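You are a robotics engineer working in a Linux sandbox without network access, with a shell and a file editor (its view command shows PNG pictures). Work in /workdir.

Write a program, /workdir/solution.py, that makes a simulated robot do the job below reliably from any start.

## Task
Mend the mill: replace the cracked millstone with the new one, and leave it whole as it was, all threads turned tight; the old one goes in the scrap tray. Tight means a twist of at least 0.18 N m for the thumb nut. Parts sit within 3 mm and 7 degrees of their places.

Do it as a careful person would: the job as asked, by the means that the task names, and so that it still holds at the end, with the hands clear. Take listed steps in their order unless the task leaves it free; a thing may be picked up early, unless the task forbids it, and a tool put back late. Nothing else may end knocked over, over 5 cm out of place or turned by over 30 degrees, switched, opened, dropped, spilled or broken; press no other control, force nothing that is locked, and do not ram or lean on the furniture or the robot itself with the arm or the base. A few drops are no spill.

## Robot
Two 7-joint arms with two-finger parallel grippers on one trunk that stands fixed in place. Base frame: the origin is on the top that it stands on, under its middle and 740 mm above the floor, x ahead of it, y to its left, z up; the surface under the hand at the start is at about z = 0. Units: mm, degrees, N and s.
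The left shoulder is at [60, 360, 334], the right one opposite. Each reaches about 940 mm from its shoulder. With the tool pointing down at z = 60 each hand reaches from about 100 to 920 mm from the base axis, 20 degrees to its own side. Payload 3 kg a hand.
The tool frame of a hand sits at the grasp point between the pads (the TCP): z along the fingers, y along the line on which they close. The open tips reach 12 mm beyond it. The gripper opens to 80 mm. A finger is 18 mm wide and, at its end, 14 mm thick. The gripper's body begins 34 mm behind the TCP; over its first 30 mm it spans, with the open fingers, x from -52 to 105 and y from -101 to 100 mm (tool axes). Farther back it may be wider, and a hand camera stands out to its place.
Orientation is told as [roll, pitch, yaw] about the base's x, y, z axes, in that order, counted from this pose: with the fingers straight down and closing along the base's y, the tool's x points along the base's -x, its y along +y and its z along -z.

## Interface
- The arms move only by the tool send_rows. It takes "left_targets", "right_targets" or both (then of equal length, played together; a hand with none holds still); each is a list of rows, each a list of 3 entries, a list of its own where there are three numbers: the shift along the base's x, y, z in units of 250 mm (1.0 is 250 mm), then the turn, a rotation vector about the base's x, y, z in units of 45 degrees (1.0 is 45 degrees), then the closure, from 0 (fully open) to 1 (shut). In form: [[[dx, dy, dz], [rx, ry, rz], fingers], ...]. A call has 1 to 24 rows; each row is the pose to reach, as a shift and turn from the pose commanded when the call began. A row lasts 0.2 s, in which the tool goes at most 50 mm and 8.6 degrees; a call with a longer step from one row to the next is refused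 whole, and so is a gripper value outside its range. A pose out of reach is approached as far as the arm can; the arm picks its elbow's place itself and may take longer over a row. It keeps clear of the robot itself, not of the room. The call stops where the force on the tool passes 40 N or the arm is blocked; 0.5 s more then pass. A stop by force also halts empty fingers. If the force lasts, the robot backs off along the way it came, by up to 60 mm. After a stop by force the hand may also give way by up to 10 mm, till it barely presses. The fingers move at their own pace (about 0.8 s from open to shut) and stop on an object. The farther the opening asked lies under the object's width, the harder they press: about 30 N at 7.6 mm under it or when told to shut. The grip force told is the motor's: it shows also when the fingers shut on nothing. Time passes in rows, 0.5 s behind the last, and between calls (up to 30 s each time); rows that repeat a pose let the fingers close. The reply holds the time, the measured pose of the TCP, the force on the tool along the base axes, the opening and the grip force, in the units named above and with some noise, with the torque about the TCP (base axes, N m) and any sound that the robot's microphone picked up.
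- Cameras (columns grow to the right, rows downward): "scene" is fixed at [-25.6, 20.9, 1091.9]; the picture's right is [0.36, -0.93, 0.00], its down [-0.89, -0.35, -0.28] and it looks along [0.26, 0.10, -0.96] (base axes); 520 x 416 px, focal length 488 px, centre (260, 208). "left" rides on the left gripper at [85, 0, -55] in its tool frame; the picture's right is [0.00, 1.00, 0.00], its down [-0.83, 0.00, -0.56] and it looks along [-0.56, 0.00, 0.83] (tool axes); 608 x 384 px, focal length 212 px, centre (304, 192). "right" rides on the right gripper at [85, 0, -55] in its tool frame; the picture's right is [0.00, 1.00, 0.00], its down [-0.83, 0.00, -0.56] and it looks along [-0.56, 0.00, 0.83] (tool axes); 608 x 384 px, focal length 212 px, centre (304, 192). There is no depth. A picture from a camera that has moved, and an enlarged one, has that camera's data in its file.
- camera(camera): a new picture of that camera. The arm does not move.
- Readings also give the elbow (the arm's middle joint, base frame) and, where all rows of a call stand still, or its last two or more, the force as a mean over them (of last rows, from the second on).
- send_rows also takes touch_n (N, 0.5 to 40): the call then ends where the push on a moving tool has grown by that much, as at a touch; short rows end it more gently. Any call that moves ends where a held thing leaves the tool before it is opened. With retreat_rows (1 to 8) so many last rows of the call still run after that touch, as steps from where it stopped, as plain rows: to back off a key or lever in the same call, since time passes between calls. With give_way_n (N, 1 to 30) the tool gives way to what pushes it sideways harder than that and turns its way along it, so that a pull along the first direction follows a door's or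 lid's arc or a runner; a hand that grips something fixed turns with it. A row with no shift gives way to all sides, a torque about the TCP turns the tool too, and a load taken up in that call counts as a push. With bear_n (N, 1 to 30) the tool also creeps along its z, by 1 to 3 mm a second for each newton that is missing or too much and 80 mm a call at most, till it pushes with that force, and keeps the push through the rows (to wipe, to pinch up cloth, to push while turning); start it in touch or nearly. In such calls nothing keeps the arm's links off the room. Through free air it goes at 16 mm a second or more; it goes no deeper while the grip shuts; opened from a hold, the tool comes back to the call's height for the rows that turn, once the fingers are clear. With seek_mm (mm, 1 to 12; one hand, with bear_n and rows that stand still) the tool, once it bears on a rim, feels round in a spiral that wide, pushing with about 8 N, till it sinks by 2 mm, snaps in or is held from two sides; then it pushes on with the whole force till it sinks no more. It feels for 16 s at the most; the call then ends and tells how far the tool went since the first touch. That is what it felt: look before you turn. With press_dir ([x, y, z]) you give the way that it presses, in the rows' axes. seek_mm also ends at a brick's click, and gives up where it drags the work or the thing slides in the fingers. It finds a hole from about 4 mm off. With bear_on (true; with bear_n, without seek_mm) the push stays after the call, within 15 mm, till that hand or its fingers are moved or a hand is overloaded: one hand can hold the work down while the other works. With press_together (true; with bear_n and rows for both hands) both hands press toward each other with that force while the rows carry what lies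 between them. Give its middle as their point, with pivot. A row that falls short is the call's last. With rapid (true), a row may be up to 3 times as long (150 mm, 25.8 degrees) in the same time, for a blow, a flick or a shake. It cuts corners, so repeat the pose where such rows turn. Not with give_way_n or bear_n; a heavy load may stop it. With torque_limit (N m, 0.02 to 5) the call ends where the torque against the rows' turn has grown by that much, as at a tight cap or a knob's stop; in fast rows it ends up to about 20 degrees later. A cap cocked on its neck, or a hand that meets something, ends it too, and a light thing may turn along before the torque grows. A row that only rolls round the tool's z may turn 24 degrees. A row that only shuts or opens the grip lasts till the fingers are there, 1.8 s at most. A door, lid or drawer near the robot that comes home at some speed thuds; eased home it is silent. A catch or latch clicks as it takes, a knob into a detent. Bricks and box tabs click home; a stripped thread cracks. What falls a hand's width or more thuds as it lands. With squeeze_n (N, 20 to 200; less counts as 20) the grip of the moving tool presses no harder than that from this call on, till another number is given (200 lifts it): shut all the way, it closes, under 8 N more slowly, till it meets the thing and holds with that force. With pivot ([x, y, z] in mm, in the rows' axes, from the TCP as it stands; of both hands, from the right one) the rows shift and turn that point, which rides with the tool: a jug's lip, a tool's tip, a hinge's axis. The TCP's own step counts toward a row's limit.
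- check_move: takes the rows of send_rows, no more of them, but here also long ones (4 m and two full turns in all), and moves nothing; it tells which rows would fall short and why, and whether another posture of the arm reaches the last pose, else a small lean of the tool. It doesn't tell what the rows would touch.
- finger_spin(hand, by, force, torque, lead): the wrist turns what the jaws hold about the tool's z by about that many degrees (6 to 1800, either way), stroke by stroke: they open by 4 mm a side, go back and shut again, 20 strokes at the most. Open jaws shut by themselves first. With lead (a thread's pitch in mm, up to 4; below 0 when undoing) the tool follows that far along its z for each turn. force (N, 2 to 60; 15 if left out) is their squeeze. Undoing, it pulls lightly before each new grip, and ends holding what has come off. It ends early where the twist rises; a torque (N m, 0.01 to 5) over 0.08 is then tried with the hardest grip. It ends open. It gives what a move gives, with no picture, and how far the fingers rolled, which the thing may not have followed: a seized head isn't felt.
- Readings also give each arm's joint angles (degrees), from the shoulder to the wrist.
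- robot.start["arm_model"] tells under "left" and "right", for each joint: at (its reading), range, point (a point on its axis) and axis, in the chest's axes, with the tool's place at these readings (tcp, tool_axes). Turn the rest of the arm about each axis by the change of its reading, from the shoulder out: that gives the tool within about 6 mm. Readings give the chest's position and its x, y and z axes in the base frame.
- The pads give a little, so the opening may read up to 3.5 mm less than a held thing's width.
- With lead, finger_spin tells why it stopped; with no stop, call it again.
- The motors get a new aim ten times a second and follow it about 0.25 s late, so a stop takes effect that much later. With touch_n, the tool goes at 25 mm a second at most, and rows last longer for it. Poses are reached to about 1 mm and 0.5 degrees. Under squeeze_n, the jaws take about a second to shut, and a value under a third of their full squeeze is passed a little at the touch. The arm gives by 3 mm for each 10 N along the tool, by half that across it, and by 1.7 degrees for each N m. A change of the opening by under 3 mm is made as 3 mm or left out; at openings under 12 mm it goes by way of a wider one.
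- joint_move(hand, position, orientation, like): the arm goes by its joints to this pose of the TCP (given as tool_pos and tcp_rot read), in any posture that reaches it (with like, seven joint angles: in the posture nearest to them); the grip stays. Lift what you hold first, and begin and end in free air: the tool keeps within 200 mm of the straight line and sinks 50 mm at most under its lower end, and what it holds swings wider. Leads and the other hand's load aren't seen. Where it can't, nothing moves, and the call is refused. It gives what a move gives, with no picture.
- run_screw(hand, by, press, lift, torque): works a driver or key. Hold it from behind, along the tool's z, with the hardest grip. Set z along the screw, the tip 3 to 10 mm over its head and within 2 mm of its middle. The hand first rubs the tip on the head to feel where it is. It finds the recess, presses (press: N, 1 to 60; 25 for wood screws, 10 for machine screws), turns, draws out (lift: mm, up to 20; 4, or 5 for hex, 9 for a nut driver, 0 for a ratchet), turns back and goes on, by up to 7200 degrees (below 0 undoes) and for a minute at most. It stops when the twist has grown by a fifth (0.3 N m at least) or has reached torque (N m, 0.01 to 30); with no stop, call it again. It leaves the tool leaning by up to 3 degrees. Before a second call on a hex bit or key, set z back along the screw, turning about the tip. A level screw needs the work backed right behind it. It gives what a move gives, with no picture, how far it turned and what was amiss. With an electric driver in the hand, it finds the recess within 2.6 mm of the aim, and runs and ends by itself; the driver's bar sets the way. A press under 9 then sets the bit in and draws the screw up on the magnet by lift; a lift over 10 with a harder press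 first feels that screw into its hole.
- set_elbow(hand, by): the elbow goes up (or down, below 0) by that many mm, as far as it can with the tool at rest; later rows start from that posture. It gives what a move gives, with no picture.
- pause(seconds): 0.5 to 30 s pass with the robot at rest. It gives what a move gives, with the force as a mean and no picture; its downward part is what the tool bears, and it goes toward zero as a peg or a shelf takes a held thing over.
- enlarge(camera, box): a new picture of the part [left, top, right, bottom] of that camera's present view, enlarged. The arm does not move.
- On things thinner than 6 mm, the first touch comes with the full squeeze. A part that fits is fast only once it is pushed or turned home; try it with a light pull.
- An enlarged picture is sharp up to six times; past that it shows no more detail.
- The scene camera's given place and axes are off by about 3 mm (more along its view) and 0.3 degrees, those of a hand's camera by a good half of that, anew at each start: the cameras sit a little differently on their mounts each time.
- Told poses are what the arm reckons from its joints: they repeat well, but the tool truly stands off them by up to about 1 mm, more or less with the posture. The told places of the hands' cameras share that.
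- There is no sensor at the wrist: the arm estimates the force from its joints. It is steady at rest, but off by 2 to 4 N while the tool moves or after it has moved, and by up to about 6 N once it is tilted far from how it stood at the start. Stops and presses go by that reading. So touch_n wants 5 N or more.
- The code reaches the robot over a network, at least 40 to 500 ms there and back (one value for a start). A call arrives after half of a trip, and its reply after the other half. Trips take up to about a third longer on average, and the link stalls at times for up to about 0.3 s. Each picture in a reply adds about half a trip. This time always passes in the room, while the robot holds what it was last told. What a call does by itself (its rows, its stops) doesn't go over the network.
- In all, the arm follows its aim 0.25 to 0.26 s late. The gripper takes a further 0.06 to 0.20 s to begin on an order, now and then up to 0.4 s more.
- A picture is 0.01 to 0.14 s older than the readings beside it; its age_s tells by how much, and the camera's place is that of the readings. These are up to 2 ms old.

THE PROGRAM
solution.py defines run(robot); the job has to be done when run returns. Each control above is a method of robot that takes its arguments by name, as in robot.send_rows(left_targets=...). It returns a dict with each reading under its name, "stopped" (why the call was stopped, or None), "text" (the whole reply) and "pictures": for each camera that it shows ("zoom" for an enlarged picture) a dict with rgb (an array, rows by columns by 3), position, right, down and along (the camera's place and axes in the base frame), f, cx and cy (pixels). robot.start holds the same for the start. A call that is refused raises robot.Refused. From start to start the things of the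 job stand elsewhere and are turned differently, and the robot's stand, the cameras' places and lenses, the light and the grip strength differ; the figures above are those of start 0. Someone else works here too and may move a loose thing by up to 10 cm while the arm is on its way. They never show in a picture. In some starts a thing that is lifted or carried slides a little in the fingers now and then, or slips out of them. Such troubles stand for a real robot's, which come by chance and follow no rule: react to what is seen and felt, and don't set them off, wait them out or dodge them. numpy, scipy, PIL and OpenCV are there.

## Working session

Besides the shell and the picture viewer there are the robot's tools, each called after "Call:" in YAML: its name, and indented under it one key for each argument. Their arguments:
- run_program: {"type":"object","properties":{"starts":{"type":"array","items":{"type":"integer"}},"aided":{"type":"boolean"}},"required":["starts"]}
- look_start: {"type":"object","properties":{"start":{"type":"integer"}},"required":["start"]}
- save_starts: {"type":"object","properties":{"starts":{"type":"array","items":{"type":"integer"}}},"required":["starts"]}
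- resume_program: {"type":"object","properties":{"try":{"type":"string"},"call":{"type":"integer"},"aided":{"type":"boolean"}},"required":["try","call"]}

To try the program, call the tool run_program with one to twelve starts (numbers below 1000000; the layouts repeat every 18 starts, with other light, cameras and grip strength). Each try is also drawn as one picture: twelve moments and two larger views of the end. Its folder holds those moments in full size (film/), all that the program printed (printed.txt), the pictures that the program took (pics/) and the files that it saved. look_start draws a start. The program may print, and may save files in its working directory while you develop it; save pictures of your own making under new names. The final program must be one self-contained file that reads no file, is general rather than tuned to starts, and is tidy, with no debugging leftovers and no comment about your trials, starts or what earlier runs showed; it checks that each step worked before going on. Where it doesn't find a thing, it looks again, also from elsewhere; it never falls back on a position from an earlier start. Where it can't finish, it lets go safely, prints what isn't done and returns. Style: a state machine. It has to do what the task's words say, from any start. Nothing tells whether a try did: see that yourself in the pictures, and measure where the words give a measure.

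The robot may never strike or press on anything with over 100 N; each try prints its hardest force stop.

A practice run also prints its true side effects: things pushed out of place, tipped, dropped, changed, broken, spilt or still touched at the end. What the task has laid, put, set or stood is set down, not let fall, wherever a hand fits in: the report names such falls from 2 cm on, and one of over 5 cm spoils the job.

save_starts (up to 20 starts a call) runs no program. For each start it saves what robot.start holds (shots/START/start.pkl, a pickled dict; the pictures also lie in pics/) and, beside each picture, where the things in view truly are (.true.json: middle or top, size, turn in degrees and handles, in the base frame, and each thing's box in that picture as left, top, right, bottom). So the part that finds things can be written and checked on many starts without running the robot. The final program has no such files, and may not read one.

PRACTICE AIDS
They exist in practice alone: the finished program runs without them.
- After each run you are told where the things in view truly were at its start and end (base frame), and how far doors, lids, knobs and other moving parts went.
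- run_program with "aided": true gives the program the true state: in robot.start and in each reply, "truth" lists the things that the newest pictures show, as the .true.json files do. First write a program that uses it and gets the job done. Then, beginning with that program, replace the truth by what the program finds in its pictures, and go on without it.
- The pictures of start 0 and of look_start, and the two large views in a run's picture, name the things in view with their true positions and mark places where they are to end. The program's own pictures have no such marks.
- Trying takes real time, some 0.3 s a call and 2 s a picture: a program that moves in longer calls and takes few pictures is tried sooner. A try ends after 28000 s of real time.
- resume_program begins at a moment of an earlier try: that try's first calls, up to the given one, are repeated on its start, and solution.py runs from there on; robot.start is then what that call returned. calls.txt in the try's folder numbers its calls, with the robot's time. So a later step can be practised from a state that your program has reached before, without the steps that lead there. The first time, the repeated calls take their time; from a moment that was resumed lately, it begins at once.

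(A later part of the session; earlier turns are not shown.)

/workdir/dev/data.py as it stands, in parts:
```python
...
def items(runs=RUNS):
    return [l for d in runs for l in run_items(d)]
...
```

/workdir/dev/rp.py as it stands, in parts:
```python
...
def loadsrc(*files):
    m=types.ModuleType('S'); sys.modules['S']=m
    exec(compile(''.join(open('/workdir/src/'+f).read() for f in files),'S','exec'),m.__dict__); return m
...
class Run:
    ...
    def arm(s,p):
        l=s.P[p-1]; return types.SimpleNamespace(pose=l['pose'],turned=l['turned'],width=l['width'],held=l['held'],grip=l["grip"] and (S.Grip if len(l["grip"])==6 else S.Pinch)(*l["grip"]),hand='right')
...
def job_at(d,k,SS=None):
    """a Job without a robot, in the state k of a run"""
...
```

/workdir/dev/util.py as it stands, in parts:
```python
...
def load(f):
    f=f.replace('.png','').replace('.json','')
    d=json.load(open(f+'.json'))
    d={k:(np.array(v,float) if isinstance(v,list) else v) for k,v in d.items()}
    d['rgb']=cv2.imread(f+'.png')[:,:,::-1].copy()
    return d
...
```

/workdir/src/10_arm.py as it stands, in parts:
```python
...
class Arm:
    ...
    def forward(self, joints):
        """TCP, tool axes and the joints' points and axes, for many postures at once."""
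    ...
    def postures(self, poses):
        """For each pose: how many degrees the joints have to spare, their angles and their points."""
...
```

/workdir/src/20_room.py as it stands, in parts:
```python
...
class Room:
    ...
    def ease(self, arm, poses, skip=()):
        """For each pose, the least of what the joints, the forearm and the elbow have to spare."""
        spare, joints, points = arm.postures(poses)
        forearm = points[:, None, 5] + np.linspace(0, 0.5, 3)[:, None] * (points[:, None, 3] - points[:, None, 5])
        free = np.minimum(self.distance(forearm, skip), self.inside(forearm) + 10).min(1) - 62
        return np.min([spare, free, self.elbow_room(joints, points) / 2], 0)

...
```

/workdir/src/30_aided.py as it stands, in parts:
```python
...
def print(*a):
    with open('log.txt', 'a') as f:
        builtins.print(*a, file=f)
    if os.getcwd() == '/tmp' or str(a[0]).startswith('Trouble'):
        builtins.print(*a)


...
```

```bash
cd /workdir; cat src/00_head.py; cat dev/rp.py; cat dev/t_plan.py
```

```text
"""Mend the poppy seed mill: swap the cracked millstone for the new one.

The right arm does the work.  It finds every thing by fitting its shape to the pictures of
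the hand's camera, and plans each move against the shapes that it has found.

Lengths are in mm and angles in degrees, in the base frame.  A pose, of a hand or of a thing,
is the array (x, y, z, yaw, tilt, spin): a turn by spin about z, by tilt about y, then by yaw
about z.  A thing's origin lies on its axis, at its underside.  A hand has no spin.
"""
import copy
import functools
import itertools
from collections import defaultdict, namedtuple

import cv2
import numpy as np
from scipy import ndimage, optimize
from scipy.spatial.transform import Rotation


class Trouble(Exception):
    """A step did not work; the state machine takes stock and tries again."""


# ---------------------------------------------------------------- Geometry

def wrap(angle, period=360):
    return (np.asarray(angle) + period / 2) % period - period / 2


def bearing(v):
    return np.degrees(np.arctan2(v[..., 1], v[..., 0]))


def length(v):
    return np.linalg.norm(v, axis=-1)


def apart(a, b):
    """The level distance between two places."""
    return length(a[..., :2] - b[..., :2])


def ramp(value, low, high):
    return np.clip((value - low) / (high - low), 0, 1)


def grid(*axes):
    """All combinations of the values, one to a row."""
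    return np.stack(np.meshgrid(*axes, indexing='ij'), -1).reshape(-1, len(axes)).astype(float)


def at(xy, z=0., yaw=0., tilt=0., spin=0.):
    """A pose, or many, from its figures."""
    xy = np.asarray(xy, float)
    return np.stack(np.broadcast_arrays(xy[..., 0], xy[..., 1], z, yaw, tilt, spin), -1)


def shifted(pose, ahead=0., aside=0., up=0., turn=0., lean=0., spin=0.):
    """The pose moved along its own heading, across it and upward, then turned."""
    c, s = np.cos(np.radians(pose[..., 3])), np.sin(np.radians(pose[..., 3]))
    return pose + np.stack(np.broadcast_arrays(c * ahead - s * aside, s * ahead + c * aside, up, turn, lean, spin), -1)


def rotation(pose):
    angles = np.radians(np.moveaxis(pose[..., 3:], -1, 0))
    (c, ct, cs), (s, st, ss) = np.cos(angles), np.sin(angles)
    rows = [c * ct * cs - s * ss, -c * ct * ss - s * cs, c * st,
            s * ct * cs + c * ss, c * cs - s * ct * ss, s * st,
            -st * cs, st * ss, ct]
    return np.stack(rows, -1).reshape(pose.shape[:-1] + (3, 3))


def place(points, pose):
    """Points of a thing's own frame in the base frame, for one pose or many."""
    return np.asarray(points, float) @ rotation(pose).swapaxes(-1, -2) + pose[..., None, :3]


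def local(points, pose):
    """Points of the base frame in a thing's own frame."""
    return (points - pose[:3]) @ rotation(pose)


def heading(pose):
    """Where the x of an upright thing points."""
    return pose[..., 3] + pose[..., 5]


def upright(pose):
    return abs(wrap(pose[4])) < 7


def facing(pose, yaw):
    """The same pose told with this yaw; what it leans to the side of that is dropped."""
    axes = rotation(at((0, 0), yaw=-yaw)) @ rotation(pose)
    tilt = bearing(axes[[2, 0], 2])
    return at(pose, pose[2], yaw, tilt, bearing(rotation(at((0, 0), tilt=-tilt)) @ axes[:, 0]))


def carried(pose, start, end):
    """Where a pose goes when it is shifted and yawed along with another."""
    point = place([pose[:3] - start[:3]], at(end, end[2], end[3] - start[3]))[0]
    return at(point, point[2], pose[3] + end[3] - start[3], *pose[4:])


def between(start, waypoints, step, turn):
    """Evenly spaced poses from start through the waypoints."""
    poses = []
    for goal in waypoints:
        way = goal - start
        n = int(np.ceil(max(length(way[:3]) / step, length(way[3:]) / turn, 1e-6)))
        poses += [start + way * (i + 1) / n for i in range(n)]
        start = goal
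    return np.array(poses)


def outside(a, b):
    """The distance from a corner, given those from its two faces."""
    return np.hypot(np.maximum(a, 0), np.maximum(b, 0)) + np.minimum(np.maximum(a, b), 0)


class Solid(namedtuple('Solid', 'colour x bottom top low high')):
    """A body between two level sections (y, half length, half width, rounding).

    A HOLLOW one is open at the top, and goes right through if it begins at 0.
    """

    def section(self, z):
        share = ramp(z, self.bottom, self.top)
        return [low + (high - low) * share if high != low else low for low, high in zip(self.low, self.high)]

    def distance(self, points):
        x, y, z = np.moveaxis(points, -1, 0)
        middle, along, across, radius = self.section(z)
        slant = np.hypot(1, np.abs(np.subtract(self.high, self.low)).sum() / (self.top - self.bottom))
        side = (outside(np.abs(x - self.x) - along, np.abs(y - middle) - across) - radius) / slant
        if self.colour:
            return outside(side, np.maximum(self.bottom - z, z - self.top))
        return outside(side, self.bottom - z) if self.bottom else side

    def rim(self, z, spacing, inset=0.):
        """Evenly spaced points round the section at a height, and the way that the rim runs at each."""
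        middle, along, across, radius = self.section(z)
        angles = np.radians(np.arange(0.5, 361))
        ring = np.stack([np.cos(angles), np.sin(angles)], 1)
        ring = (np.sign(ring) * (along, across) + radius * ring) * (1 - inset) + (self.x, middle)
        run = np.append(0, np.cumsum(length(np.diff(ring, axis=0))))
        count = max(8, int(run[-1] / spacing))
        stops = (np.arange(count) + 0.5) * run[-1] / count
        points, ahead = (np.stack([np.interp(stop, run, ring[:, 0]), np.interp(stop, run, ring[:, 1]), 0 * stop + z], 1)
                         for stop in (stops, stops + 0.1))
        return points, (ahead - points) * 10


def drum(colour, radius, bottom, top, x=0, y=0, top_radius=None):
    return Solid(colour, x, bottom, top, (y, 0, 0, radius), (y, 0, 0, top_radius or radius))


def block(colour, along, across, bottom, top, x=0, y=0):
    return Solid(colour, x, bottom, top, (y, along / 2, across / 2, 0), (y, along / 2, across / 2, 0))


class Shape:
    """A thing made of solids, which are added and hollowed out in their order."""

    def __init__(self, spacing, *solids):
        self.spacing, self.solids = spacing, solids
        rims = [solid.rim(z, spacing) for solid in solids for z in (solid.bottom, solid.top)]
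        self.rims, self.runs = self.on_surface(rims)
        self.faces, self.colours = self.on_surface([face for solid in solids for face in self.faces_of(solid)])
        self.rings = [[solid.rim(z, spacing / 6)[0] for z in (solid.bottom, solid.top)] for solid in solids if solid.colour]
        self.hull = np.vstack([solid.rim(z, 12)[0] for solid in solids if solid.colour for z in (solid.bottom, solid.top)])
        self.middle = (self.rims.min(0) + self.rims.max(0)) / 2
        self.radius = length(self.rims - self.middle).max()

    def bulk(self):
        """Points all through the thing."""
        points = grid(*map(np.arange, self.hull.min(0), self.hull.max(0) + 1, (2.5, 2.5, 2)))
        return points[self.distance(points) < 0.5]

    def faces_of(self, solid):
        rings = list(itertools.product((solid.bottom, solid.top), (0.2, 0.45)))
        for z, inset in rings + [((solid.bottom + solid.top) / 2, 0)] * bool(solid.colour):
            points, _ = solid.rim(z, 2 * self.spacing, inset)
            yield points, np.full(len(points), solid.colour or self.solids[0].colour)

    def on_surface(self, samples):
        points, notes = map(np.concatenate, zip(*samples))
        real = np.abs(self.distance(points)) < 0.3
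        return points[real], notes[real]

    def distance(self, points):
        nearest = np.inf
        for solid in self.solids:
            gap = solid.distance(points)
            nearest = np.minimum(nearest, gap) if solid.colour else np.maximum(nearest, -gap)
        return nearest

    def edges(self, eye):
        """Points on the rims and on the flanks that bound the solids as seen from the eye, and their runs."""
        points, runs = [self.rims], [self.runs]
        for (low, high), pick in itertools.product(self.rings, (np.argmin, np.argmax)):
            toward = bearing(low.mean(0) - eye)
            foot, head = (ring[pick(wrap(bearing(ring - eye) - toward))] for ring in (low, high))
            count = int(length(head - foot) / self.spacing)
            if count and apart(head, foot) < 0.6 * (head - foot)[2]:
                points.append(foot + (head - foot) * (np.arange(count)[:, None] + 0.5) / count)
                runs.append(np.tile((head - foot) / length(head - foot), (count, 1)))
        return np.vstack(points), np.vstack(runs)

    def centre(self, poses):
        return place([self.middle], poses)[..., 0, :]

    def centred(self, poses):
        """The poses, shifted till the thing's middle lies over their places."""
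        return poses - at(self.centre(poses) - poses[..., :3])

    def resting(self, poses, height=0.):
        """The poses, raised or lowered till the thing touches a level surface."""
        return shifted(poses, up=height - place(self.hull, poses)[..., 2].min(-1))

    def laid_on(self, relief, poses):
        """The poses, raised or lowered onto a relief; those in which the thing would tip are left out."""
        hull = place(self.hull, poses)
        gaps = hull[..., 2] - relief(hull)
        poses = shifted(poses, up=-gaps.min(1))
        borne = gaps - gaps.min(1)[:, None] < 3 + self.radius / 5
        outward = (hull - place([self.middle], poses)) @ rotation(at((0, 0), yaw=np.arange(0, 360, 45)))[..., 0].T
        return poses[np.where(borne[..., None], outward, -np.inf).max(1).min(1) > 0]


# ---------------------------------------------------------------- The things of the job

NUT, CRANK, RUNNER, OLD, NEW = 'thumb nut', 'crank', 'runner stone', 'cracked millstone', 'new millstone'
MILL, SPINDLE, FEED_HOLES = 'mill', 'spindle', 'feed holes'
TRAY, LEAFLET, TABLE = 'scrap tray', 'leaflet', 'table'
ROUND, SQUARED = (NUT, RUNNER, OLD, NEW, MILL), (RUNNER, OLD, NEW)
HOLLOW, WOOD, GREEN, BRASS, GREY, BLACK, BROWN, RUSSET, DULL = range(9)

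SPINDLE_TOP, PAN_FLOOR, TRAY_FLOOR = 150, 48.6, 4
TABLE_HALF = np.array([700, 425])
PITCH = 1.25            # of the spindle's thread
THREAD = 7.4            # how far the nut travels on it
TWIST = 0.3             # N m that the nut is tightened with
LOWEST = 15.5           # height of the TCP that keeps the fingertips off the table
STONE_TILT = 45         # lean of the hand that lets the spindle pass between palm and camera

PAN = Shape(6, drum(GREEN, 65, 0, 14), drum(GREEN, 45, 14, 44), drum(GREEN, 70.6, 44, 59.5),
            block(GREEN, 25, 28, 45, 57, y=-79), block(HOLLOW, 20, 34, 48, 60, y=-79),
            drum(HOLLOW, 66, PAN_FLOOR, 59.5, top_radius=67.1))
SHAPES = {
    MILL: Shape(6, *PAN.solids, drum(GREEN, 21, 48, 64), drum(DULL, 4, 64, SPINDLE_TOP - 0.5)),
    OLD: Shape(3, drum(BROWN, 29, 0, 16), block(HOLLOW, 16.5, 16.5, 0, 16)),
    NEW: Shape(3, drum(GREY, 29, 0, 16), block(HOLLOW, 16.5, 16.5, 0, 16)),
    RUNNER: Shape(3, drum(DULL, 29, 0, 16), drum(DULL, 22, 16, 35, top_radius=29),
                  drum(HOLLOW, 20.5, 16.5, 35, top_radius=27.5), drum(BRASS, 11, 16, 40),
                  block(BRASS, 14, 14, 40, 53), drum(HOLLOW, 4.5, 0, 53)),
    FEED_HOLES: Shape(1.7, *(drum(DULL, 3.25, 16.7, 17, x, y) for x, y in ((0, 15), (13, -7.5), (-13, -7.5)))),
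    CRANK: Shape(3, drum(BLACK, 14.8, 0, 13.6), block(BLACK, 78, 12.2, 0, 8, x=51), block(HOLLOW, 14.6, 14.6, 0, 13.6),
                 drum(RUSSET, 4, 8, 19, x=82, top_radius=10.4), drum(RUSSET, 11, 19, 40, x=82)),
    NUT: Shape(2, drum(BRASS, 11.5, 0, 8), drum(BRASS, 14.8, 8, 22, top_radius=14.1), drum(HOLLOW, 4.2, 0, 22)),
    TRAY: Shape(8, Solid(DULL, 0, 0, 29, (0, 58, 43, 10), (0, 58, 43, 12)),
                Solid(HOLLOW, 0, TRAY_FLOOR, 29, (0, 53, 40, 9), (0, 58, 43, 9.5))),
    LEAFLET: Shape(16, Solid(DULL, 0, 0, 264, (0, 211, 96, 0), (55, 211, 1, 0))),
    TABLE: Shape(24, block(WOOD, *2 * TABLE_HALF, 0, 0.1)),
}

# seat: height of the underside on the mill; period: turn after which the part fits again;
# holds: where the middle of the pads may take it; fallen, leaning: (tilt, spin) in which it can lie so.
Part = namedtuple('Part', 'seat period holds fallen leaning')
Hold = namedtuple('Hold', 'x z width')
ASLANT = grid((20, 45, 68, 115, 160), [0])
PARTS = {
    OLD: Part(64, 90, [Hold(0, 13.7, 58)], [(90, 0)], ASLANT[:3]),
    NEW: Part(64, 90, [Hold(0, 13.7, 58)], [(90, 0)], ASLANT[:3]),
    RUNNER: Part(80, 90, [Hold(0, 50, 14), Hold(0, 10, 58)], [(90, 0), (141, 0)], ASLANT),
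    CRANK: Part(120, 360, [Hold(0, 10.5, 30), Hold(82, 27, 22)], [(90, 90), (90, -90), (162, 180)],
                [*grid((20, 40, 62), (0, 180)), (120, 0), (160, 0), *grid([90], (-120, -60, -30, 30, 60, 120))]),
    NUT: Part(134, 15, [Hold(0, 13, 30)], [(65, 0), (90, 0), (180, 0)], ASLANT),
}
ORDER = [NEW, RUNNER, CRANK, NUT]
TELLTALES = {CRANK: RUSSET, NUT: BRASS}


class Grip(namedtuple('Grip', 'ahead aside up spin tilt width')):
    """How a part sits in the hand: the hand's offset and lean when the part is level."""

    @classmethod
    def of(cls, hand, part, width):
        part = facing(part, hand[3])
        return cls(*local(hand[:3], at(part, *part[2:5])), part[5], wrap(hand[4] - part[4]), width)

    @property
    def opening(self):
        """Of the jaws on the way in."""
        return min(80, self.width + 22)

    @property
    def least_lean(self):
        """How far the part still leans when the hand, close to the table, rights it as far as it can."""
        return np.clip(self.tilt, -25, 50) - self.tilt

    def hand_pose(self, part):
        frame = at(part, part[2], heading(part) - self.spin, part[4])
        point = place([self[:3]], frame)[0]
        return at(point, point[2], frame[3], wrap(part[4] + self.tilt))

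    def part_pose(self, hand):
        frame = shifted(hand, lean=-self.tilt)
        point = place(-np.stack(self[:3], -1)[..., None, :], frame)[..., 0, :]
        return at(point, point[..., 2], frame[..., 3], frame[..., 4], self.spin)


class Pinch(namedtuple('Pinch', 'hand part width')):
    """A hold at any angle, good only for moving a part as it lies: the poses of both as it is taken."""

    opening = property(lambda self: min(80, self.width + 12))
    least_lean = property(lambda self: self.part[4])
    spin = property(lambda self: self.part[5])

    def hand_pose(self, part):
        return carried(self.hand, self.part, part)

    def part_pose(self, hand):
        return carried(self.part, self.hand, hand)


"""replay tools for runs made with 90_dev.py"""
import sys,os,glob,pickle,time,types,numpy as np,cv2
sys.path.insert(0,'/workdir/dev')
from util import load
from mont import mont
np.set_printoptions(precision=1,suppress=True,linewidth=200)
def loadsrc(*files):
    m=types.ModuleType('S'); sys.modules['S']=m
    exec(compile(''.join(open('/workdir/src/'+f).read() for f in files),'S','exec'),m.__dict__); return m
S=loadsrc('00_head.py','10_arm.py','20_room.py','25_sight.py')
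TRUE = {'thumb nut': S.NUT, 'mill crank': S.CRANK, 'runner stone': S.RUNNER, 'cracked millstone': S.OLD, 'new millstone': S.NEW,'poppy seed mill': S.MILL, 'scrap tray': S.TRAY, 'leaflet': S.LEAFLET}
def tpose(t):
    c = t.get('centre', t.get('top'))
    p = np.array([c[0], c[1], t.get('foot_top_z', [0])[0], t['yaw'], t.get('tilt', 0), 0.])
    a, n = np.radians(p[3]), t['name']
    if n == 'mill crank': p[:2] -= 39 * np.array([np.cos(a), np.sin(a)])
    if n == 'poppy seed mill': p[:2] += 12 * np.array([-np.sin(a), np.cos(a)])
    if 'size' in t and len(t['size']) == 3 and n != 'scrap tray': p[2] = c[2] - t['size'][2] / 2
    if n in ('scrap tray', 'leaflet', 'poppy seed mill'): p[2] = 0
    return p
class B:
    def __init__(s,y): s.shoulder=np.array([60,y,334.])
class Run:
    def __init__(s,d):
        s.d=d if '/' in d else '/workdir/runs/'+d
        D=pickle.load(open(s.d+'/dev.pkl','rb')); s.P,s.states=D['pics'],D['states']
        s.files=sorted((f for f in glob.glob(s.d+'/pics/*.png') if not os.path.basename(f).startswith('000_')),key=lambda f:int(os.path.basename(f).split('_')[0]))
        s.files=s.files[len(s.files)-len(s.P):]
    def arm(s,p):
        l=s.P[p-1]; return types.SimpleNamespace(pose=l['pose'],turned=l['turned'],width=l['width'],held=l['held'],grip=l["grip"] and (S.Grip if len(l["grip"])==6 else S.Pinch)(*l["grip"]),hand='right')
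    def view(s,p,mount=None):
        pic=load(s.files[p-1]); v=S.View(pic,s.arm(p),s.P[p-1]['mount'] if mount is None else mount); v.rgb=pic['rgb']; return v
    def truth(s,p):
        T={}
        for l in s.P[:p]:
            for t in l['truth'] or []:
                if t['name'] in TRUE and ('centre' in t or TRUE[t['name']] not in T): T[TRUE[t['name']]]=tpose(t)
        return T
    def matcher(s,p):
        room=S.Room([B(-360),B(360)]); room.poses=dict(s.P[p-1]['room']); room.table=s.P[p-1]["table"]; room.handled=s.P[p-1].get("handled",set(S.PARTS)); return S.Matcher(room)
def draw(v,m,name,pose,col=(255,0,255),im=None,k=1):
    if im is None: im=cv2.resize(np.ascontiguousarray(v.rgb[...,::-1]),None,fx=k,fy=k)
    for _,marks in m.sightings(name,[v],pose):
        for q in (v.project(S.place(marks.points,pose))+.5)*k-.5: cv2.circle(im,tuple(int(round(x)) for x in q),1,col,-1)
    return im
def crop(v,P,size=400,m=12,gamma=.75):
    q=v.project(P); lo=q.min(0)-m; hi=q.max(0)+m; c=(lo+hi)/2; r=(hi-lo).max()/2; s=size/2/r
    M=np.array([[s,0,size/2-s*c[0]],[0,s,size/2-s*c[1]]]); im=cv2.warpAffine(np.ascontiguousarray(v.rgb[:,:,::-1]),M,(size,size),flags=cv2.INTER_CUBIC)
    return (255*(im/255.)**gamma).astype(np.uint8),(lambda P:(v.project(P)-c)*s+size/2)
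def dots(im,q,col=(255,255,0),r=1):
    for x,y in q:
        if abs(x)<1e4 and abs(y)<1e4: cv2.circle(im,(int(x*16),int(y*16)),int(16*r),col,-1,cv2.LINE_AA,4)
def over(v,m,name,pose,size=400,text='',margin=25):
    im,pr=crop(v,S.place(S.SHAPES[name].hull,pose),size,margin)
    for _,marks in m.sightings(name,[v],pose): dots(im,pr(S.place(marks.points,pose)))
    cv2.putText(im,text,(4,14),0,.5,(255,255,255),1); return im
class Refused(Exception): pass
def job_at(d,k,SS=None):
    """a Job without a robot, in the state k of a run"""
    SS=SS or loadsrc('00_head.py','10_arm.py','20_room.py','25_sight.py','40_job.py')
    st=Run(d).states[k]; start=pickle.load(open('/workdir/shots/0/start.pkl','rb'))
    robot=types.SimpleNamespace(start=start,Refused=Refused,check_move=lambda **k:{})
    job=SS.Job(robot); r=job.room; r.poses=dict(st['room']); r.table=st['table']; r.crank_turn=st['crank_turn']
    a=job.arm; a.aim=a.pose=st['aim']; a.aim_turned=a.turned=SS.rotation(a.aim); a.held=st['held']; a.grip=st['grip'] and SS.Grip(*st['grip']); a.opening=st['opening']; a.width=a.grip.width if a.grip else a.opening
    for n,v in st['job'].items(): setattr(job,n,v)
    job.spins=st['spins']; return SS,job
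"""planner-only Monte Carlo: t_plan.py seed0 seed1 drop_prob [v]"""
from rp import *
RUNS={}
for d in sorted(glob.glob('/workdir/runs/02[4-7]_start*')):
    if '025_start67' not in d: RUNS[int(d.split('start')[1])%18]=d
SS=loadsrc('00_head.py','10_arm.py','20_room.py','25_sight.py','40_job.py')
at,shifted,place,SH=SS.at,SS.shifted,SS.place,SS.SHAPES
def one(seed,pdrop,verbose):
    rng=np.random.default_rng(seed); d=RUNS[seed%18]
    k=[k for k,s in enumerate(Run(d).states) if s['state']=='approach'][0]
    _,job=job_at(d,k,SS); arm,room=job.arm,job.room; job.spins={}; trace=[]; n=dict(moves=0,drops=0)
    def say(*a): trace.append(' '.join(str(x) for x in a))
    def send(poses,**o):
        arm.pose=arm.aim=poses[-1]; arm.turned=arm.aim_turned=SS.rotation(arm.aim); arm.arrived=True; arm.stopped=''
        arm.width=max(arm.opening,(arm.grip or job.grip).width if arm.held or (arm.opening==0 and job.grip and cur[0]=='lift') else 0); return True
    def feel(*w,force=7):
        send([shifted(w[-1],up=7*(force==7))]); return force==7
    arm.send,arm.feel=send,feel; job.mind_elbow=lambda:None; arm.can_follow=lambda w:True
    def free(name,pose,gap):
        hull=place(SH[name].bulk[::7],pose); return room.distance(hull,[name]).min()>gap and room.inside(hull).min()>5
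    def find(name,pose):
        if cur[0] in('approach','scrap') and name!=SS.OLD and pose[2]<2 and n['moves']<2 and rng.random()<.2 and job.arm.pose[2]>60:
            for _ in range(50):
                new=shifted(at(shifted(at(pose,0,rng.uniform(0,360)),rng.uniform(40,100)),*pose[2:]),turn=rng.uniform(-30,30))
                if free(name,new,3): n['moves']+=1; say('MOVE',name,new.round()); return new
        if name in SS.PARTS and not room.threaded(pose) and not SS.upright(pose) and cur[0]=='set_aside':
            t=abs(SS.wrap(pose[4])); p=SS.facing(pose,pose[3]+180*(SS.wrap(pose[4])<0))
            if name==SS.CRANK: stance=(90,90) if t<135 else (90,-90)
            else: stance=(180,0) if t>140 and name==SS.NUT else (141,0) if t>125 and name==SS.RUNNER else (90,0)
            return SH[name].resting(SH[name].centred(at(SH[name].centre(pose),0,p[3],*stance)))
        return pose
    job.eye.find=find; job.eye.check=lambda name,pose:SS.Found(pose,.6); job.eye.check_grip=lambda:arm.grip
    plain=job.try_travel
    def tt(options,skip=(),least=2):
        start=arm.aim; o=plain(options,skip,least)
        say('   travel',least,len(options),o and f'{o.cost:.0f} {o.poses[-1].round()} {type(o.grip).__name__}')
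        if o and least<7 and cur[0]=='approach': n['tight']=n.get('tight',0)+1
        if o and arm.held and rng.random()<pdrop and n['drops']<3:
            name=arm.held; p=arm.grip.part_pose(start+(arm.aim-start)*rng.random()); relief=room.relief()
            stance=(0,0) if rng.random()<.8 else SS.PARTS[name].fallen[0]
            if name in (SS.OLD,SS.NEW): stance=(0,0)
            for j in range(400):
                q=SH[name].centred(at(SH[name].centre(p)[:2]+rng.normal(0,8+j/3,2),0,SS.heading(p)+rng.normal(0,20 if stance==(0,0) else 180),*stance))
                q=SH[name].laid_on(relief,q[None])
                if len(q) and place(SH[name].hull,q[0])[:,2].min()<50 and room.possible(name,q[0]) and not room.threaded(q[0]) and free(name,q[0],-1.5): break
            else: return o
            room.poses[name]=q[0]; arm.held=arm.grip=None; arm.opening=80; n['drops']+=1; say('DROP',name,q[0].round()); raise Dropped
        return o
    job.try_travel=tt
    def unscrew(): job.stroke_range(); room.poses[SS.NUT][2]=141; return job.lift
    def screw_on(): job.stroke_range(); room.poses[SS.NUT]=room.seat(SS.NUT); job.tight=True; arm.opening=50; send([shifted(arm.aim,up=60)]); return job.decide
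    def search():
        name,pose=job.lost.popitem(); room.poses[name]=pose; return job.decide
    def inspect(): job.done=True
    job.unscrew,job.screw_on,job.search,job.inspect=unscrew,screw_on,search,inspect
    state,cur,troubles,t=job.decide,[''],0,time.time(); arm.stopped=''; arm.holds=lambda:bool(arm.held)
    for step in range(110):
        cur[0]=state.__name__
        if cur[0]!='decide': say(cur[0],job.part)
        try: state=state()
        except Dropped: state=job.decide
        except SS.Trouble as e:
            say('TROUBLE',e); troubles+=1; state=job.recover
        if state is None or troubles>4: break
    if verbose: print('\n'.join(trace))
    if verbose or not job.done or troubles or step>60+14*n['drops'] or n.get('tight'):
        print(seed,'L',seed%18,'done' if job.done else 'FAIL',step,n,troubles,[x for x in trace if x[:4] in('DROP','TROU')][:4],f'{time.time()-t:.0f}s',flush=True)
    return job.done
class Dropped(Exception): pass
if __name__=='__main__':
    r=[one(s,float(sys.argv[3]),len(sys.argv)>4) for s in range(int(sys.argv[1]),int(sys.argv[2]))]; print(sum(r),len(r))
```

```bash
cd /workdir/dev; cat > t_blade.py <<'E'
from rp import *
SS=loadsrc('00_head.py','10_arm.py','20_room.py','25_sight.py','40_job.py')
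d='056_start176'
R=Run(d); D=pickle.load(open(R.d+'/dev.pkl','rb'))
k=[k for k,s in enumerate(R.states) if s['state']=='recover'][0]
_,job=job_at(d,k,SS); arm,room=job.arm,job.room
print({n:p.round() for n,p in room.poses.items()})
for j in D['joints'][-12:]: print(j)
J=np.array([[45.4,63.7,37.7,79.2,-101.8,54.1,-68.8]])
tcp,tool,pts,ax=arm.forward(J)
print(tcp); print(pts[0]); print(np.round(ax[0]*100))
w=pts[0,5]; el=pts[0,3]
z=ax[0,4]; y=ax[0,5]; x=np.cross(y,z)
for h in (150,140,130,60):
    p=np.array([*room.poses['mill'][:2],h]); print(h,'rel to wrist centre (x,axis6,axis5)',[(p-w)@v for v in (x,y,z)])
sp,jj,pp=arm.postures(np.array([[360.4,358.8,16.5,200,45,0],[359.3,363.6,60.1,200,45,0]]))
print(sp,jj,pp)
print(room.ease(arm,np.array([[360.4,358.8,16.5,200,45,0],[359.3,363.6,60.1,200,45,0]]),['new millstone']))
print(arm.pivots,arm.axes,arm.limits)
E
python t_blade.py
```

```text
{'mill': array([260., 151.,  -0., -91.,  -0.,   0.]), 'leaflet': array([501., 502.,   0., 270.,   0.,  -0.]), 'thumb nut': array([413., -21.,   0., 318.,  -0.,   0.]), 'crank': array([418.,  82.,  -0., -22.,   0.,   0.]), 'runner stone': array([148.,  69.,  -0., 249.,   0.,  -1.]), 'scrap tray': array([261., -23.,  -0.,  71.,  -0.,   0.]), 'cracked millstone': array([266., -25.,   4., 238.,   0.,   1.]), 'new millstone': array([364., 360.,  -0., -19.,  -0.,   1.])}
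(3, 'send_rows', array([47.3, 69. , 31.2, 61.5, 21.3, 48. , 83.8]), array([304.7, 407.6,  81.8]), array([ -0.2,  45. , -39.9]), array([245.8, -96. , 381.1]))
(17, 'send_rows', array([34.6, 38.2, 34.5, 86. , 14.5, 67.3, 74.9]), array([304.7, 283.2, 249.9]), array([  0. ,  34.3, -17.2]), array([ 238.1, -180. ,  540. ]))
(23, 'send_rows', array([ 18.2,  10.4,  49.3, 116. , -31.4,  92.6, -29.1]), array([334.4,  18.1, 290.2]), array([  0.1,  40.8, 107.2]), array([ 145. , -266.1,  634.9]))
(24, 'send_rows', array([ 44.3,  60.7,  38.3,  81.6, -99.7,  54.7, -70.1]), array([360.9, 358.6,  81.3]), array([   0. ,   45.2, -159.6]), array([ 244. , -108.9,  432.1]))
(26, 'send_rows', array([  45.4,   63.7,   37.7,   79.2, -101.8,   54.1,  -68.8]), array([359.3, 363.6,  60.1]), array([  -0.8,   45.6, -159.9]), array([ 242.9, -102.1,  416.1]))
(27, 'send_rows', array([  45.6,   63.8,   37.6,   78.9, -101.5,   54.6,  -69.5]), array([360.6, 363.3,  60. ]), array([   0.2,   45.6, -159.2]), array([ 243. , -102.2,  415. ]))
(29, 'send_rows', array([ 44.2,  60.8,  38.6,  81.4, -99.1,  55. , -70.3]), array([361.6, 357.9,  81.3]), array([   0. ,   44.8, -160.1]), array([ 245.1, -108.9,  432.1]))
(30, 'send_rows', array([ 44.2,  60.8,  38.6,  81.4, -99.1,  55. , -70.3]), array([361.4, 358. ,  81.2]), array([   0. ,   44.8, -160.1]), array([ 243.9, -109. ,  431.9]))
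(32, 'send_rows', array([ 42.6,  55.5,  40.4,  84. , -95.1,  56. , -73.4]), array([362. , 357.5, 131.6]), array([   0. ,   44.8, -160.1]), array([ 241.9, -120. ,  461. ]))
(33, 'send_rows', array([ 42.7,  55.5,  40.4,  83.9, -95.2,  56. , -73.4]), array([361.7, 357.8, 131.7]), array([   0. ,   44.8, -160.1]), array([ 241.2, -119.9,  461. ]))
(35, 'send_rows', array([ 40.3,  51.5,  43.9,  85.5, -92.2,  58. , -76.8]), array([361.3, 358.1, 181.2]), array([   0. ,   44.8, -160.1]), array([ 240.1, -132. ,  484.1]))
[[359.2 363.2  59.8]]
[[  60.1 -360.   334.2]
 [  60.1 -360.   334.2]
 [ 259.  -158.3  474.2]
 [ 243.4 -102.2  415.7]
 [ 271.3  241.   226.9]
 [ 271.3  241.   226.9]
 [ 292.6  337.6  129.9]]
[[  0.   0. 100.]
 [-71.  70.   0.]
 [ 63.  64.  44.]
 [-75.  36.  55.]
 [ -7.  79. -61.]
 [-49. -56. -67.]
 [ 67.  26. -70.]]
150 rel to wrist centre (x,axis6,axis5) [np.float64(45.609215578974265), np.float64(107.51142081422115), np.float64(-23.019693358928475)]
140 rel to wrist centre (x,axis6,axis5) [np.float64(49.814794439181696), np.float64(114.19412331092919), np.float64(-16.883002801229214)]
130 rel to wrist centre (x,axis6,axis5) [np.float64(54.020373299389135), np.float64(120.87682580763722), np.float64(-10.746312243529957)]
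60 rel to wrist centre (x,axis6,axis5) [np.float64(83.45942532084119), np.float64(167.65574328459343), np.float64(32.21052166036486)]
[36.7 42.1] [[ 81.2  62.3 -15.3  77.4 -59.8  26.9 -71.5]
 [ 80.4  56.9 -13.4  80.1 -59.3  29.  -74.7]] [[[  60.1 -360.   334.2]
  [  60.1 -360.   334.2]
  [ 103.   -83.6  481.3]
  [ 130.1  -50.3  410.8]
  [ 270.   237.   182.6]
  [ 270.   237.   182.6]
  [ 294.   334.6   87.2]]

 [[  60.1 -360.   334.2]
  [  60.1 -360.   334.2]
  [ 104.2  -98.8  506.5]
  [ 130.3  -58.8  439.3]
  [ 266.3  239.4  222.9]
  [ 266.3  239.4  222.9]
  [ 292.9  339.4  130.8]]]
[27.2 34.7]
[[  60.1 -360.   334.2]
 [  60.1 -360.   334.2]
 [  90.8 -343.8  648.3]
 [ 159.5 -299.   639.3]
 [ 484.8  -87.   580.5]
 [ 484.8  -87.   580.5]
 [ 558.5  -38.7  473.6]] [[ 0.   0.   1. ]
 [-0.5  0.9  0. ]
 [ 0.1  0.1  1. ]
 [-0.5  0.8  0. ]
 [ 0.8  0.5 -0.4]
 [-0.5  0.8 -0. ]
 [ 0.  -0.  -1. ]] [[-164.  164.]
 [ -99.   99.]
 [-164.  164.]
 [   6.  174.]
 [-164.  164.]
 [ -33.  179.]
 [-209.  119.]]
```

```bash
cd /workdir; cp -r src old/src_056; grep -n "postures\|elbow_room" src/*.py dev/*.py | grep -v "^src/probe" | cut -c1-170; grep -l "blocked" runs/0[2-5]*/log.txt | head -30; grep -h "blocked" runs/050_start94/log.txt | cut -c1-220; sed -n 285,395p src/40_job.py
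```

```text
src/10_arm.py:103:        """TCP, tool axes and the joints' points and axes, for many postures at once."""
src/10_arm.py:114:    def postures(self, poses):
src/20_room.py:110:    def elbow_room(self, joints, points):
src/20_room.py:116:        spare, joints, points = arm.postures(poses)
src/20_room.py:119:        return np.min([spare, free, self.elbow_room(joints, points) / 2], 0)
src/20_room.py:160:                    elbow_room = self.elbow_room(*arm.postures(np.vstack([start, poses[::3]]))[1:])
src/20_room.py:161:                    if elbow_room.min() >= min(0, elbow_room[0] - 10):
dev/dbg3.py:16:        P=np.array(P); fr=room.clearance(P,arm.spheres(72),[S.NEW]); sp,fa=arm.postures(P); ff=(room.distance(fa[:,:3],[S.NEW])-60).min(1)
dev/t_blade.py:16:sp,jj,pp=arm.postures(np.array([[360.4,358.8,16.5,200,45,0],[359.3,363.6,60.1,200,45,0]]))
runs/025_start64/log.txt
runs/027_start101/log.txt
runs/050_start94/log.txt
runs/055_start176/log.txt
runs/056_start176/log.txt
[ 498.9 c249 p 57]    stop send_rows stopped in row 5 (right hand): the arm was blocked (forearm on something outside); the commanded pose is now t [ 560.4 -332.8   51. ] 20.8
            x, y, z = local(bulk, work).T
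            across = y[(np.abs(x) < 10) & (np.abs(z) < 13)]
            if len(across) and np.ptp(across) < 68:
                work, width = shifted(work, aside=(across.min() + across.max()) / 2), np.ptp(across) + 2
                yield abs(tilt) / 5 + 2 * (width - ahead + up), Pinch(work, pose, width), work

    def ways_to_take(self, name, grips):
        """Options for the grips: from above or, on the table, from the side, as to a stone under the mill's pan."""
        room, options, stray = self.room, [], name in self.room.strays()
        past_spindle = at(shifted(at((0, 0), yaw=bearing(room.poses[name] - room.poses[MILL])), 10), 50)
        for cost, grip, work in grips:
            hand = hand_spheres(grip.opening)
            if np.any(SHAPES[name].distance(local(place(hand[:, :3], work), room.poses[name])) < hand[:, 3]):
                continue
            if name in room.stack():
                options.append(Option(cost, [self.over_spindle(work, grip), work], hand, grip))
                continue
            for out in (0,) if stray else (0, 60):
                poses = [shifted(work, out, up=65) + stray * past_spindle, shifted(work, out, up=6), work]
                free = room.clearance(between(work, poses[::-1], 8, 8), load_spheres(name, grip), [name])
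                closer = min(6.5, free[0]) - free.min()
                if closer <= (0.5 if name in (OLD, NEW) and not stray else 3) and free[-3:].min() >= 6:
                    options.append(Option(cost + out / 6 + 10 * max(0, closer - 0.5), poses, hand, grip))
        return options

    def approach(self):
        """Bring the open jaws round the part, looking at it on the way."""
        arm, room, name = self.arm, self.room, self.part
        self.tries += 1
        self.failed[name] += self.planned * (self.tries > 2)
        threaded, pose = name in room.stack(), room.poses[name]
        skip = room.stack() + [SPINDLE] if threaded else [name]
        kinds = [self.fitting_grips] + [self.loose_grips, self.pinches] * (not threaded)
        ways = functools.cache(lambda grips: self.ways_to_take(name, grips(name)))
        for least, grips in itertools.product((7, 2, -1), kinds):
            if least < 7 and name in (OLD, NEW) and upright(pose) and pose[2] < 2 and self.nudges < self.MOST_NUDGES:
                return self.slide
            arm.opening = min((way.grip.opening for way in ways(grips)), default=80)
            option = self.try_travel(ways(grips), skip, least)
            if option:
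                break
        else:
            if name in room.strays() and room.stack():
                self.part = room.stack()[-1]
                return self.approach
            self.lost[name] = room.poses.pop(name)
            raise Trouble(f'the fingers cannot get at the {name}')
        self.fitting = grips == self.fitting_grips
        was_seated = threaded and room.seated(name)
        if not self.look_at(name) or threaded != (name in room.stack()) or threaded and was_seated < room.seated(name):
            return self.decide
        changes = [(wrap(work - option.poses[-1]), grip) for _, grip, work in grips(name)]
        change, self.grip = min(changes, key=lambda pair: length(pair[0]), default=(np.full(6, 99), None))
        if length(change) > 7:
            return self.decide
        *way_in, work = option.poses + change
        self.way_out = [shifted(work, up=6)] + way_in[::-1]
        arm.opening = self.grip.opening
        arm.go(shifted(way_in[-1], up=20) if len(way_in) > 1 else shifted(work, up=25))
        if arm.feel(*way_in[1:], work, force=10):
            raise Trouble(f'the fingers did not get down to the {name}')
        if not threaded and self.tries < 5:
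            found = self.eye.check(name, room.poses[name])
            if found.score < Eye.PLAUSIBLE or found.score > Eye.SURE and not agree(name, found.pose, room.poses[name]):
                self.back_out()
                return self.decide
        self.tries = 0
        if name == NUT and threaded:
            return self.screw_on if self.is_next(NUT) and not self.jammed else self.unscrew
        return self.lift

    def lift(self):
        arm, room, name, grip = self.arm, self.room, self.part, self.grip
        room.handled.add(name)
        self.studied &= name not in room.strays()
        arm.jaws(0)
        if isinstance(grip, Pinch) and arm.width > 5:
            grip = grip._replace(width=arm.width)
        if not -3.5 < arm.width - grip.width < 2.5:
            raise Trouble(f'the jaws did not shut on the {name}')
        if name in (CRANK, RUNNER) and name in room.stack() and room.seated(name):
            self.spins[name] = grip.spin
        arm.held, arm.grip = name, grip
        self.awkward += [room.poses.pop(name)] * (not self.fitting)
        self.tight = self.jammed = False
        self.back_out(step=12)
        if isinstance(grip, Grip):
            self.check_grip()
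        self.fitting = self.fitting and abs(arm.grip.tilt - STONE_TILT * (name in (OLD, NEW))) < 9
        return self.after_taking

    def check_grip(self):
        """See how the part sits in the fingers; one that has slid far is not fitted from this grip."""
        grip = self.eye.check_grip()
        if grip is None or length(np.subtract(grip[:3], self.grip[:3])) > 5:
            self.fitting = False
        self.arm.grip = grip or self.arm.grip

    def slide(self):
        """Draw a stone that no grip can reach into the open, with the shut fingertips on its top."""
        arm, room, name = self.arm, self.room, self.part
        self.nudges += 1
        pose = room.poses[name]
        ends = pose + at(shifted(at((0, 0), yaw=np.arange(0, 360, 10)[:, None]), np.array([50, 90, 130])).reshape(-1, 6))
        rim = np.pad(SHAPES[name].hull, ((0, 0), (0, 1)))
        least, costs = min(5, room.clearance(pose, rim, [name]) - 0.5), self.spot_costs(name, ends)
        ends = [(costs[k], ends[k]) for k in np.argsort(costs)
                if room.clearance(between(pose, [ends[k]], 10, 1), rim, [name]).min() >= least][:8]
        options = []
        for (cost, end), off, yaw, tilt in itertools.product(ends, (0, 16), range(0, 360, 20), (0, 25)):
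            press = shifted(at(pose, 29 + tilt / 12, bearing(pose - room.poses[MILL]), tilt), off, turn=yaw)
```

```bash
cd /workdir; cat src/90_dev.py; cat dev/ed.py; cat build.sh
```

```text
# ================= development wrapper (not part of the final program)
import pickle, time, traceback, sys
np.set_printoptions(precision=1, suppress=True, linewidth=200)
TRUE = {'thumb nut': NUT, 'mill crank': CRANK, 'runner stone': RUNNER, 'cracked millstone': OLD, 'new millstone': NEW,
        'poppy seed mill': MILL, 'scrap tray': TRAY, 'leaflet': LEAFLET}
DEV = dict(t=0., calls=0, truth={}, pics=[], job=None, states=[], short=[])
LOG = open('log.txt', 'w')


def log(*a):
    print(f"[{DEV['t']:6.1f} c{DEV['calls']:3d} p{len(DEV['pics']):3d}]", *a, file=LOG, flush=True)


def tpose(t):
    c = t.get('centre', t.get('top'))
    p = np.array([c[0], c[1], t.get('foot_top_z', [0])[0], t['yaw'], t.get('tilt', 0), 0.])
    a, n = np.radians(p[3]), t['name']
    if n == 'mill crank': p[:2] -= 39 * np.array([np.cos(a), np.sin(a)])
    if n == 'poppy seed mill': p[:2] += 12 * np.array([-np.sin(a), np.cos(a)])
    if 'size' in t and len(t['size']) == 3 and n != 'scrap tray': p[2] = c[2] - t['size'][2] / 2
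    if n in ('scrap tray', 'leaflet', 'poppy seed mill'): p[2] = 0
    return p


def miss(name, pose):
    if name not in DEV['truth'] or pose is None:
        return ''
    t = DEV['truth'][name]
    period = {TRAY: 180, NUT: 1, CRANK: 360, MILL: 360, LEAFLET: 360}.get(name, 90)
    return f"ERR {(pose - t)[:3]} yaw {wrap(heading(pose) - t[3], period):.1f} truetilt {t[4]:.0f}"


class Proxy:
    def __init__(self, robot):
        self.r, self.start, self.Refused = robot, robot.start, robot.Refused
        self.take(robot.start)

    def take(self, reply):
        DEV['t'] = reply.get('time', DEV['t'])
        for t in reply.get('truth') or []:
            if t['name'] in TRUE and ('centre' in t or TRUE[t['name']] not in DEV['truth']):
                DEV['truth'][TRUE[t['name']]] = tpose(t)

    def __getattr__(self, name):
        def call(**k):
            DEV['calls'] += 1
            try:
                reply = getattr(self.r, name)(**k)
            except self.Refused as e:
                log('   REFUSED', name, str(e)[:200])
                raise
            self.take(reply)
            if DEV['job'] and DEV['job'].room.table is not None and 'right_elbow' in reply:
                table = DEV['job'].room.table
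                side = -np.sign(local(np.zeros(3), table)[1])
                gap = TABLE_HALF[1] - side * local(np.array(reply['right_elbow']), table)[1]
                if gap < DEV.get('gap', 1e3) - 10 or gap < 110:
                    DEV['gap'] = min(gap, DEV.get('gap', 1e3))
                    log('   elbow gap', round(gap), np.array(reply['right_elbow']), np.array(reply['right_joint angles']))
            if reply.get('stopped'):
                log('   stop', name, reply['stopped'][:110], np.array(reply.get('right_tool_pos', [])), reply.get('right_width'), *(['J', np.array(reply['right_joint angles']), np.array(reply['right_elbow'])] if 'blocked' in reply['stopped'] or '40 N' in reply['stopped'] else []))
            if 'right_joint angles' in reply:
                DEV.setdefault('joints', []).append((DEV['calls'], name, np.array(reply['right_joint angles']), np.array(reply['right_tool_pos']), np.array(reply['right_tcp_rot']), np.array(reply['right_elbow'])))
            if 'seek_mm' in k or name == 'finger_spin':
                log('   text', [l for l in reply['text'].split('\n') if not l.startswith(('left_', 'right_', 'chest', 'truth', 'time'))][:4])
            if name in ('camera', 'enlarge'):
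                job = DEV['job']
                DEV['pics'].append(dict(truth=reply.get('truth'), pose=job.arm.pose, turned=job.arm.turned, width=job.arm.width, held=job.arm.held,
                                        grip=job.arm.grip and tuple(job.arm.grip), handled=set(job.room.handled), room=dict(job.room.poses), table=job.room.table, mount=job.eye.mount, call=DEV['calls'], kind=name))
            return reply
        return call


def spy(cls, name, after):
    plain = getattr(cls, name)

    @functools.wraps(plain)
    def wrapped(self, *a, **k):
        t = time.process_time()
        out = plain(self, *a, **k)
        after(self, a, out, time.process_time() - t)
        return out
    setattr(cls, name, wrapped)


spy(Eye, 'check', lambda s, a, o, t: log(f'   check {a[0]} {o.score:.2f}', o.pose, miss(a[0], o.pose), f'{t:.1f}s'))
spy(Matcher, 'identify', lambda s, a, o, t: log(f'   identify {a[0]} {o.score:.2f}', o.pose, miss(a[0], o.pose), f'{t:.1f}s'))
spy(Eye, 'hunt', lambda s, a, o, t: log(f'   hunt {a[0]} {o.score:.2f}', o.pose, miss(a[0], o.pose), f'{t:.1f}s'))
spy(Matcher, 'sweep', lambda s, a, o, t: log(f'   sweep {a[0]}', [round(float(f.score), 2) for f in o], o and o[0].pose, o and miss(a[0], o[0].pose), f'{t:.1f}s'))
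spy(Matcher, 'in_fingers', lambda s, a, o, t: log(f'   in_fingers {a[0]} {o.score:.2f}', np.array(a[2]), '->', np.array(Grip.of(a[3], o.pose, a[2].width)), miss(a[0], o.pose), f'{t:.1f}s'))
spy(Matcher, 'calibrate', lambda s, a, o, t: log('   calibrate', o[0], np.round(o[1] * 10) / 10, miss(MILL, o[0]), f'{t:.1f}s'))
spy(Matcher, 'table', lambda s, a, o, t: log(f'   table {o.score:.2f}', o.pose, f'{t:.1f}s'))
spy(Job, 'try_travel', lambda s, a, o, t: log(f'   travel of {len(a[0])}', a[2:], o and f'cost {o.cost:.0f} {o.poses[-1]} {type(o.grip).__name__}', f'{t:.1f}s'))
spy(Job, 'stroke_range', lambda s, a, o, t: log('   strokes', np.array(o), f'{t:.1f}s'))
spy(Job, 'comes_off', lambda s, a, o, t: log('   comes off', o, s.risen()))


def trace(name):
    plain = getattr(Job, name)

    @functools.wraps(plain)
    def wrapped(self):
        if name != 'decide':
            log(name.upper(), self.part, 'fitting' * bool(self.fitting))
        DEV['states'].append(dict(state=name, call=DEV['calls'], room=dict(self.room.poses), table=self.room.table, crank_turn=self.room.crank_turn, mount=self.eye.mount,
                                  held=self.arm.held, grip=self.arm.grip and tuple(self.arm.grip), aim=self.arm.aim, opening=self.arm.opening,
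                                  job={k: getattr(self, k) for k in ('part', 'fitting', 'studied', 'tight')}, plan=self.grip and tuple(self.grip),
                                  way_out=list(self.way_out), spins=dict(self.spins), lost=dict(self.lost)))
        try:
            return plain(self)
        except Trouble as e:
            log('TROUBLE', e)
            DEV['short'].append(f"{DEV['t']:.0f}:{name}:{e}")
            raise
        except Exception as e:
            log('BUG', traceback.format_exc())
            DEV['short'].insert(0, f"BUG {DEV['t']:.0f}:{name}:{e}")
            raise
    setattr(Job, name, wrapped)


for _n in STATES if 'STATES' in globals() else 'clear_left_arm survey study_mill search decide approach lift slide push_in set_aside scrap fit unscrew screw_on inspect recover finish'.split():
    trace(_n)


def run(robot):
    job = DEV['job'] = Job(Proxy(robot))
    if 'hook' in globals():
        hook(job)
    try:
        job.run()
    except Exception:
        log(traceback.format_exc())
        print(traceback.format_exc()[-700:])
    finally:
        pickle.dump({k: DEV[k] for k in ('pics', 'states', 'joints')}, open('dev.pkl', 'wb'))
        log('END done', job.done)
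        print('done', job.done, f"t={DEV['t']:.0f}", 'pics', len(DEV['pics']), 'gap', round(DEV.get('gap', 0)), [x[:40] for x in DEV['short'][:6]])
def sub(f,a,b):
    s=open('/workdir/src/'+f).read(); assert s.count(a)==1,(f,a,s.count(a)); open('/workdir/src/'+f,'w').write(s.replace(a,b))
def span(f,a,b,new):
    s=open('/workdir/src/'+f).read(); i=s.index(a); j=s.index(b,i+1) if b else len(s); open('/workdir/src/'+f,'w').write(s[:i]+new+s[j:])
H,A,R,V,J,D='00_head.py','10_arm.py','20_room.py','25_sight.py','40_job.py','90_dev.py'
#!/bin/sh
# usage: build.sh files...
cd /workdir/src; cat "$@" > ../solution.py; cd ..; python -m py_compile solution.py
```

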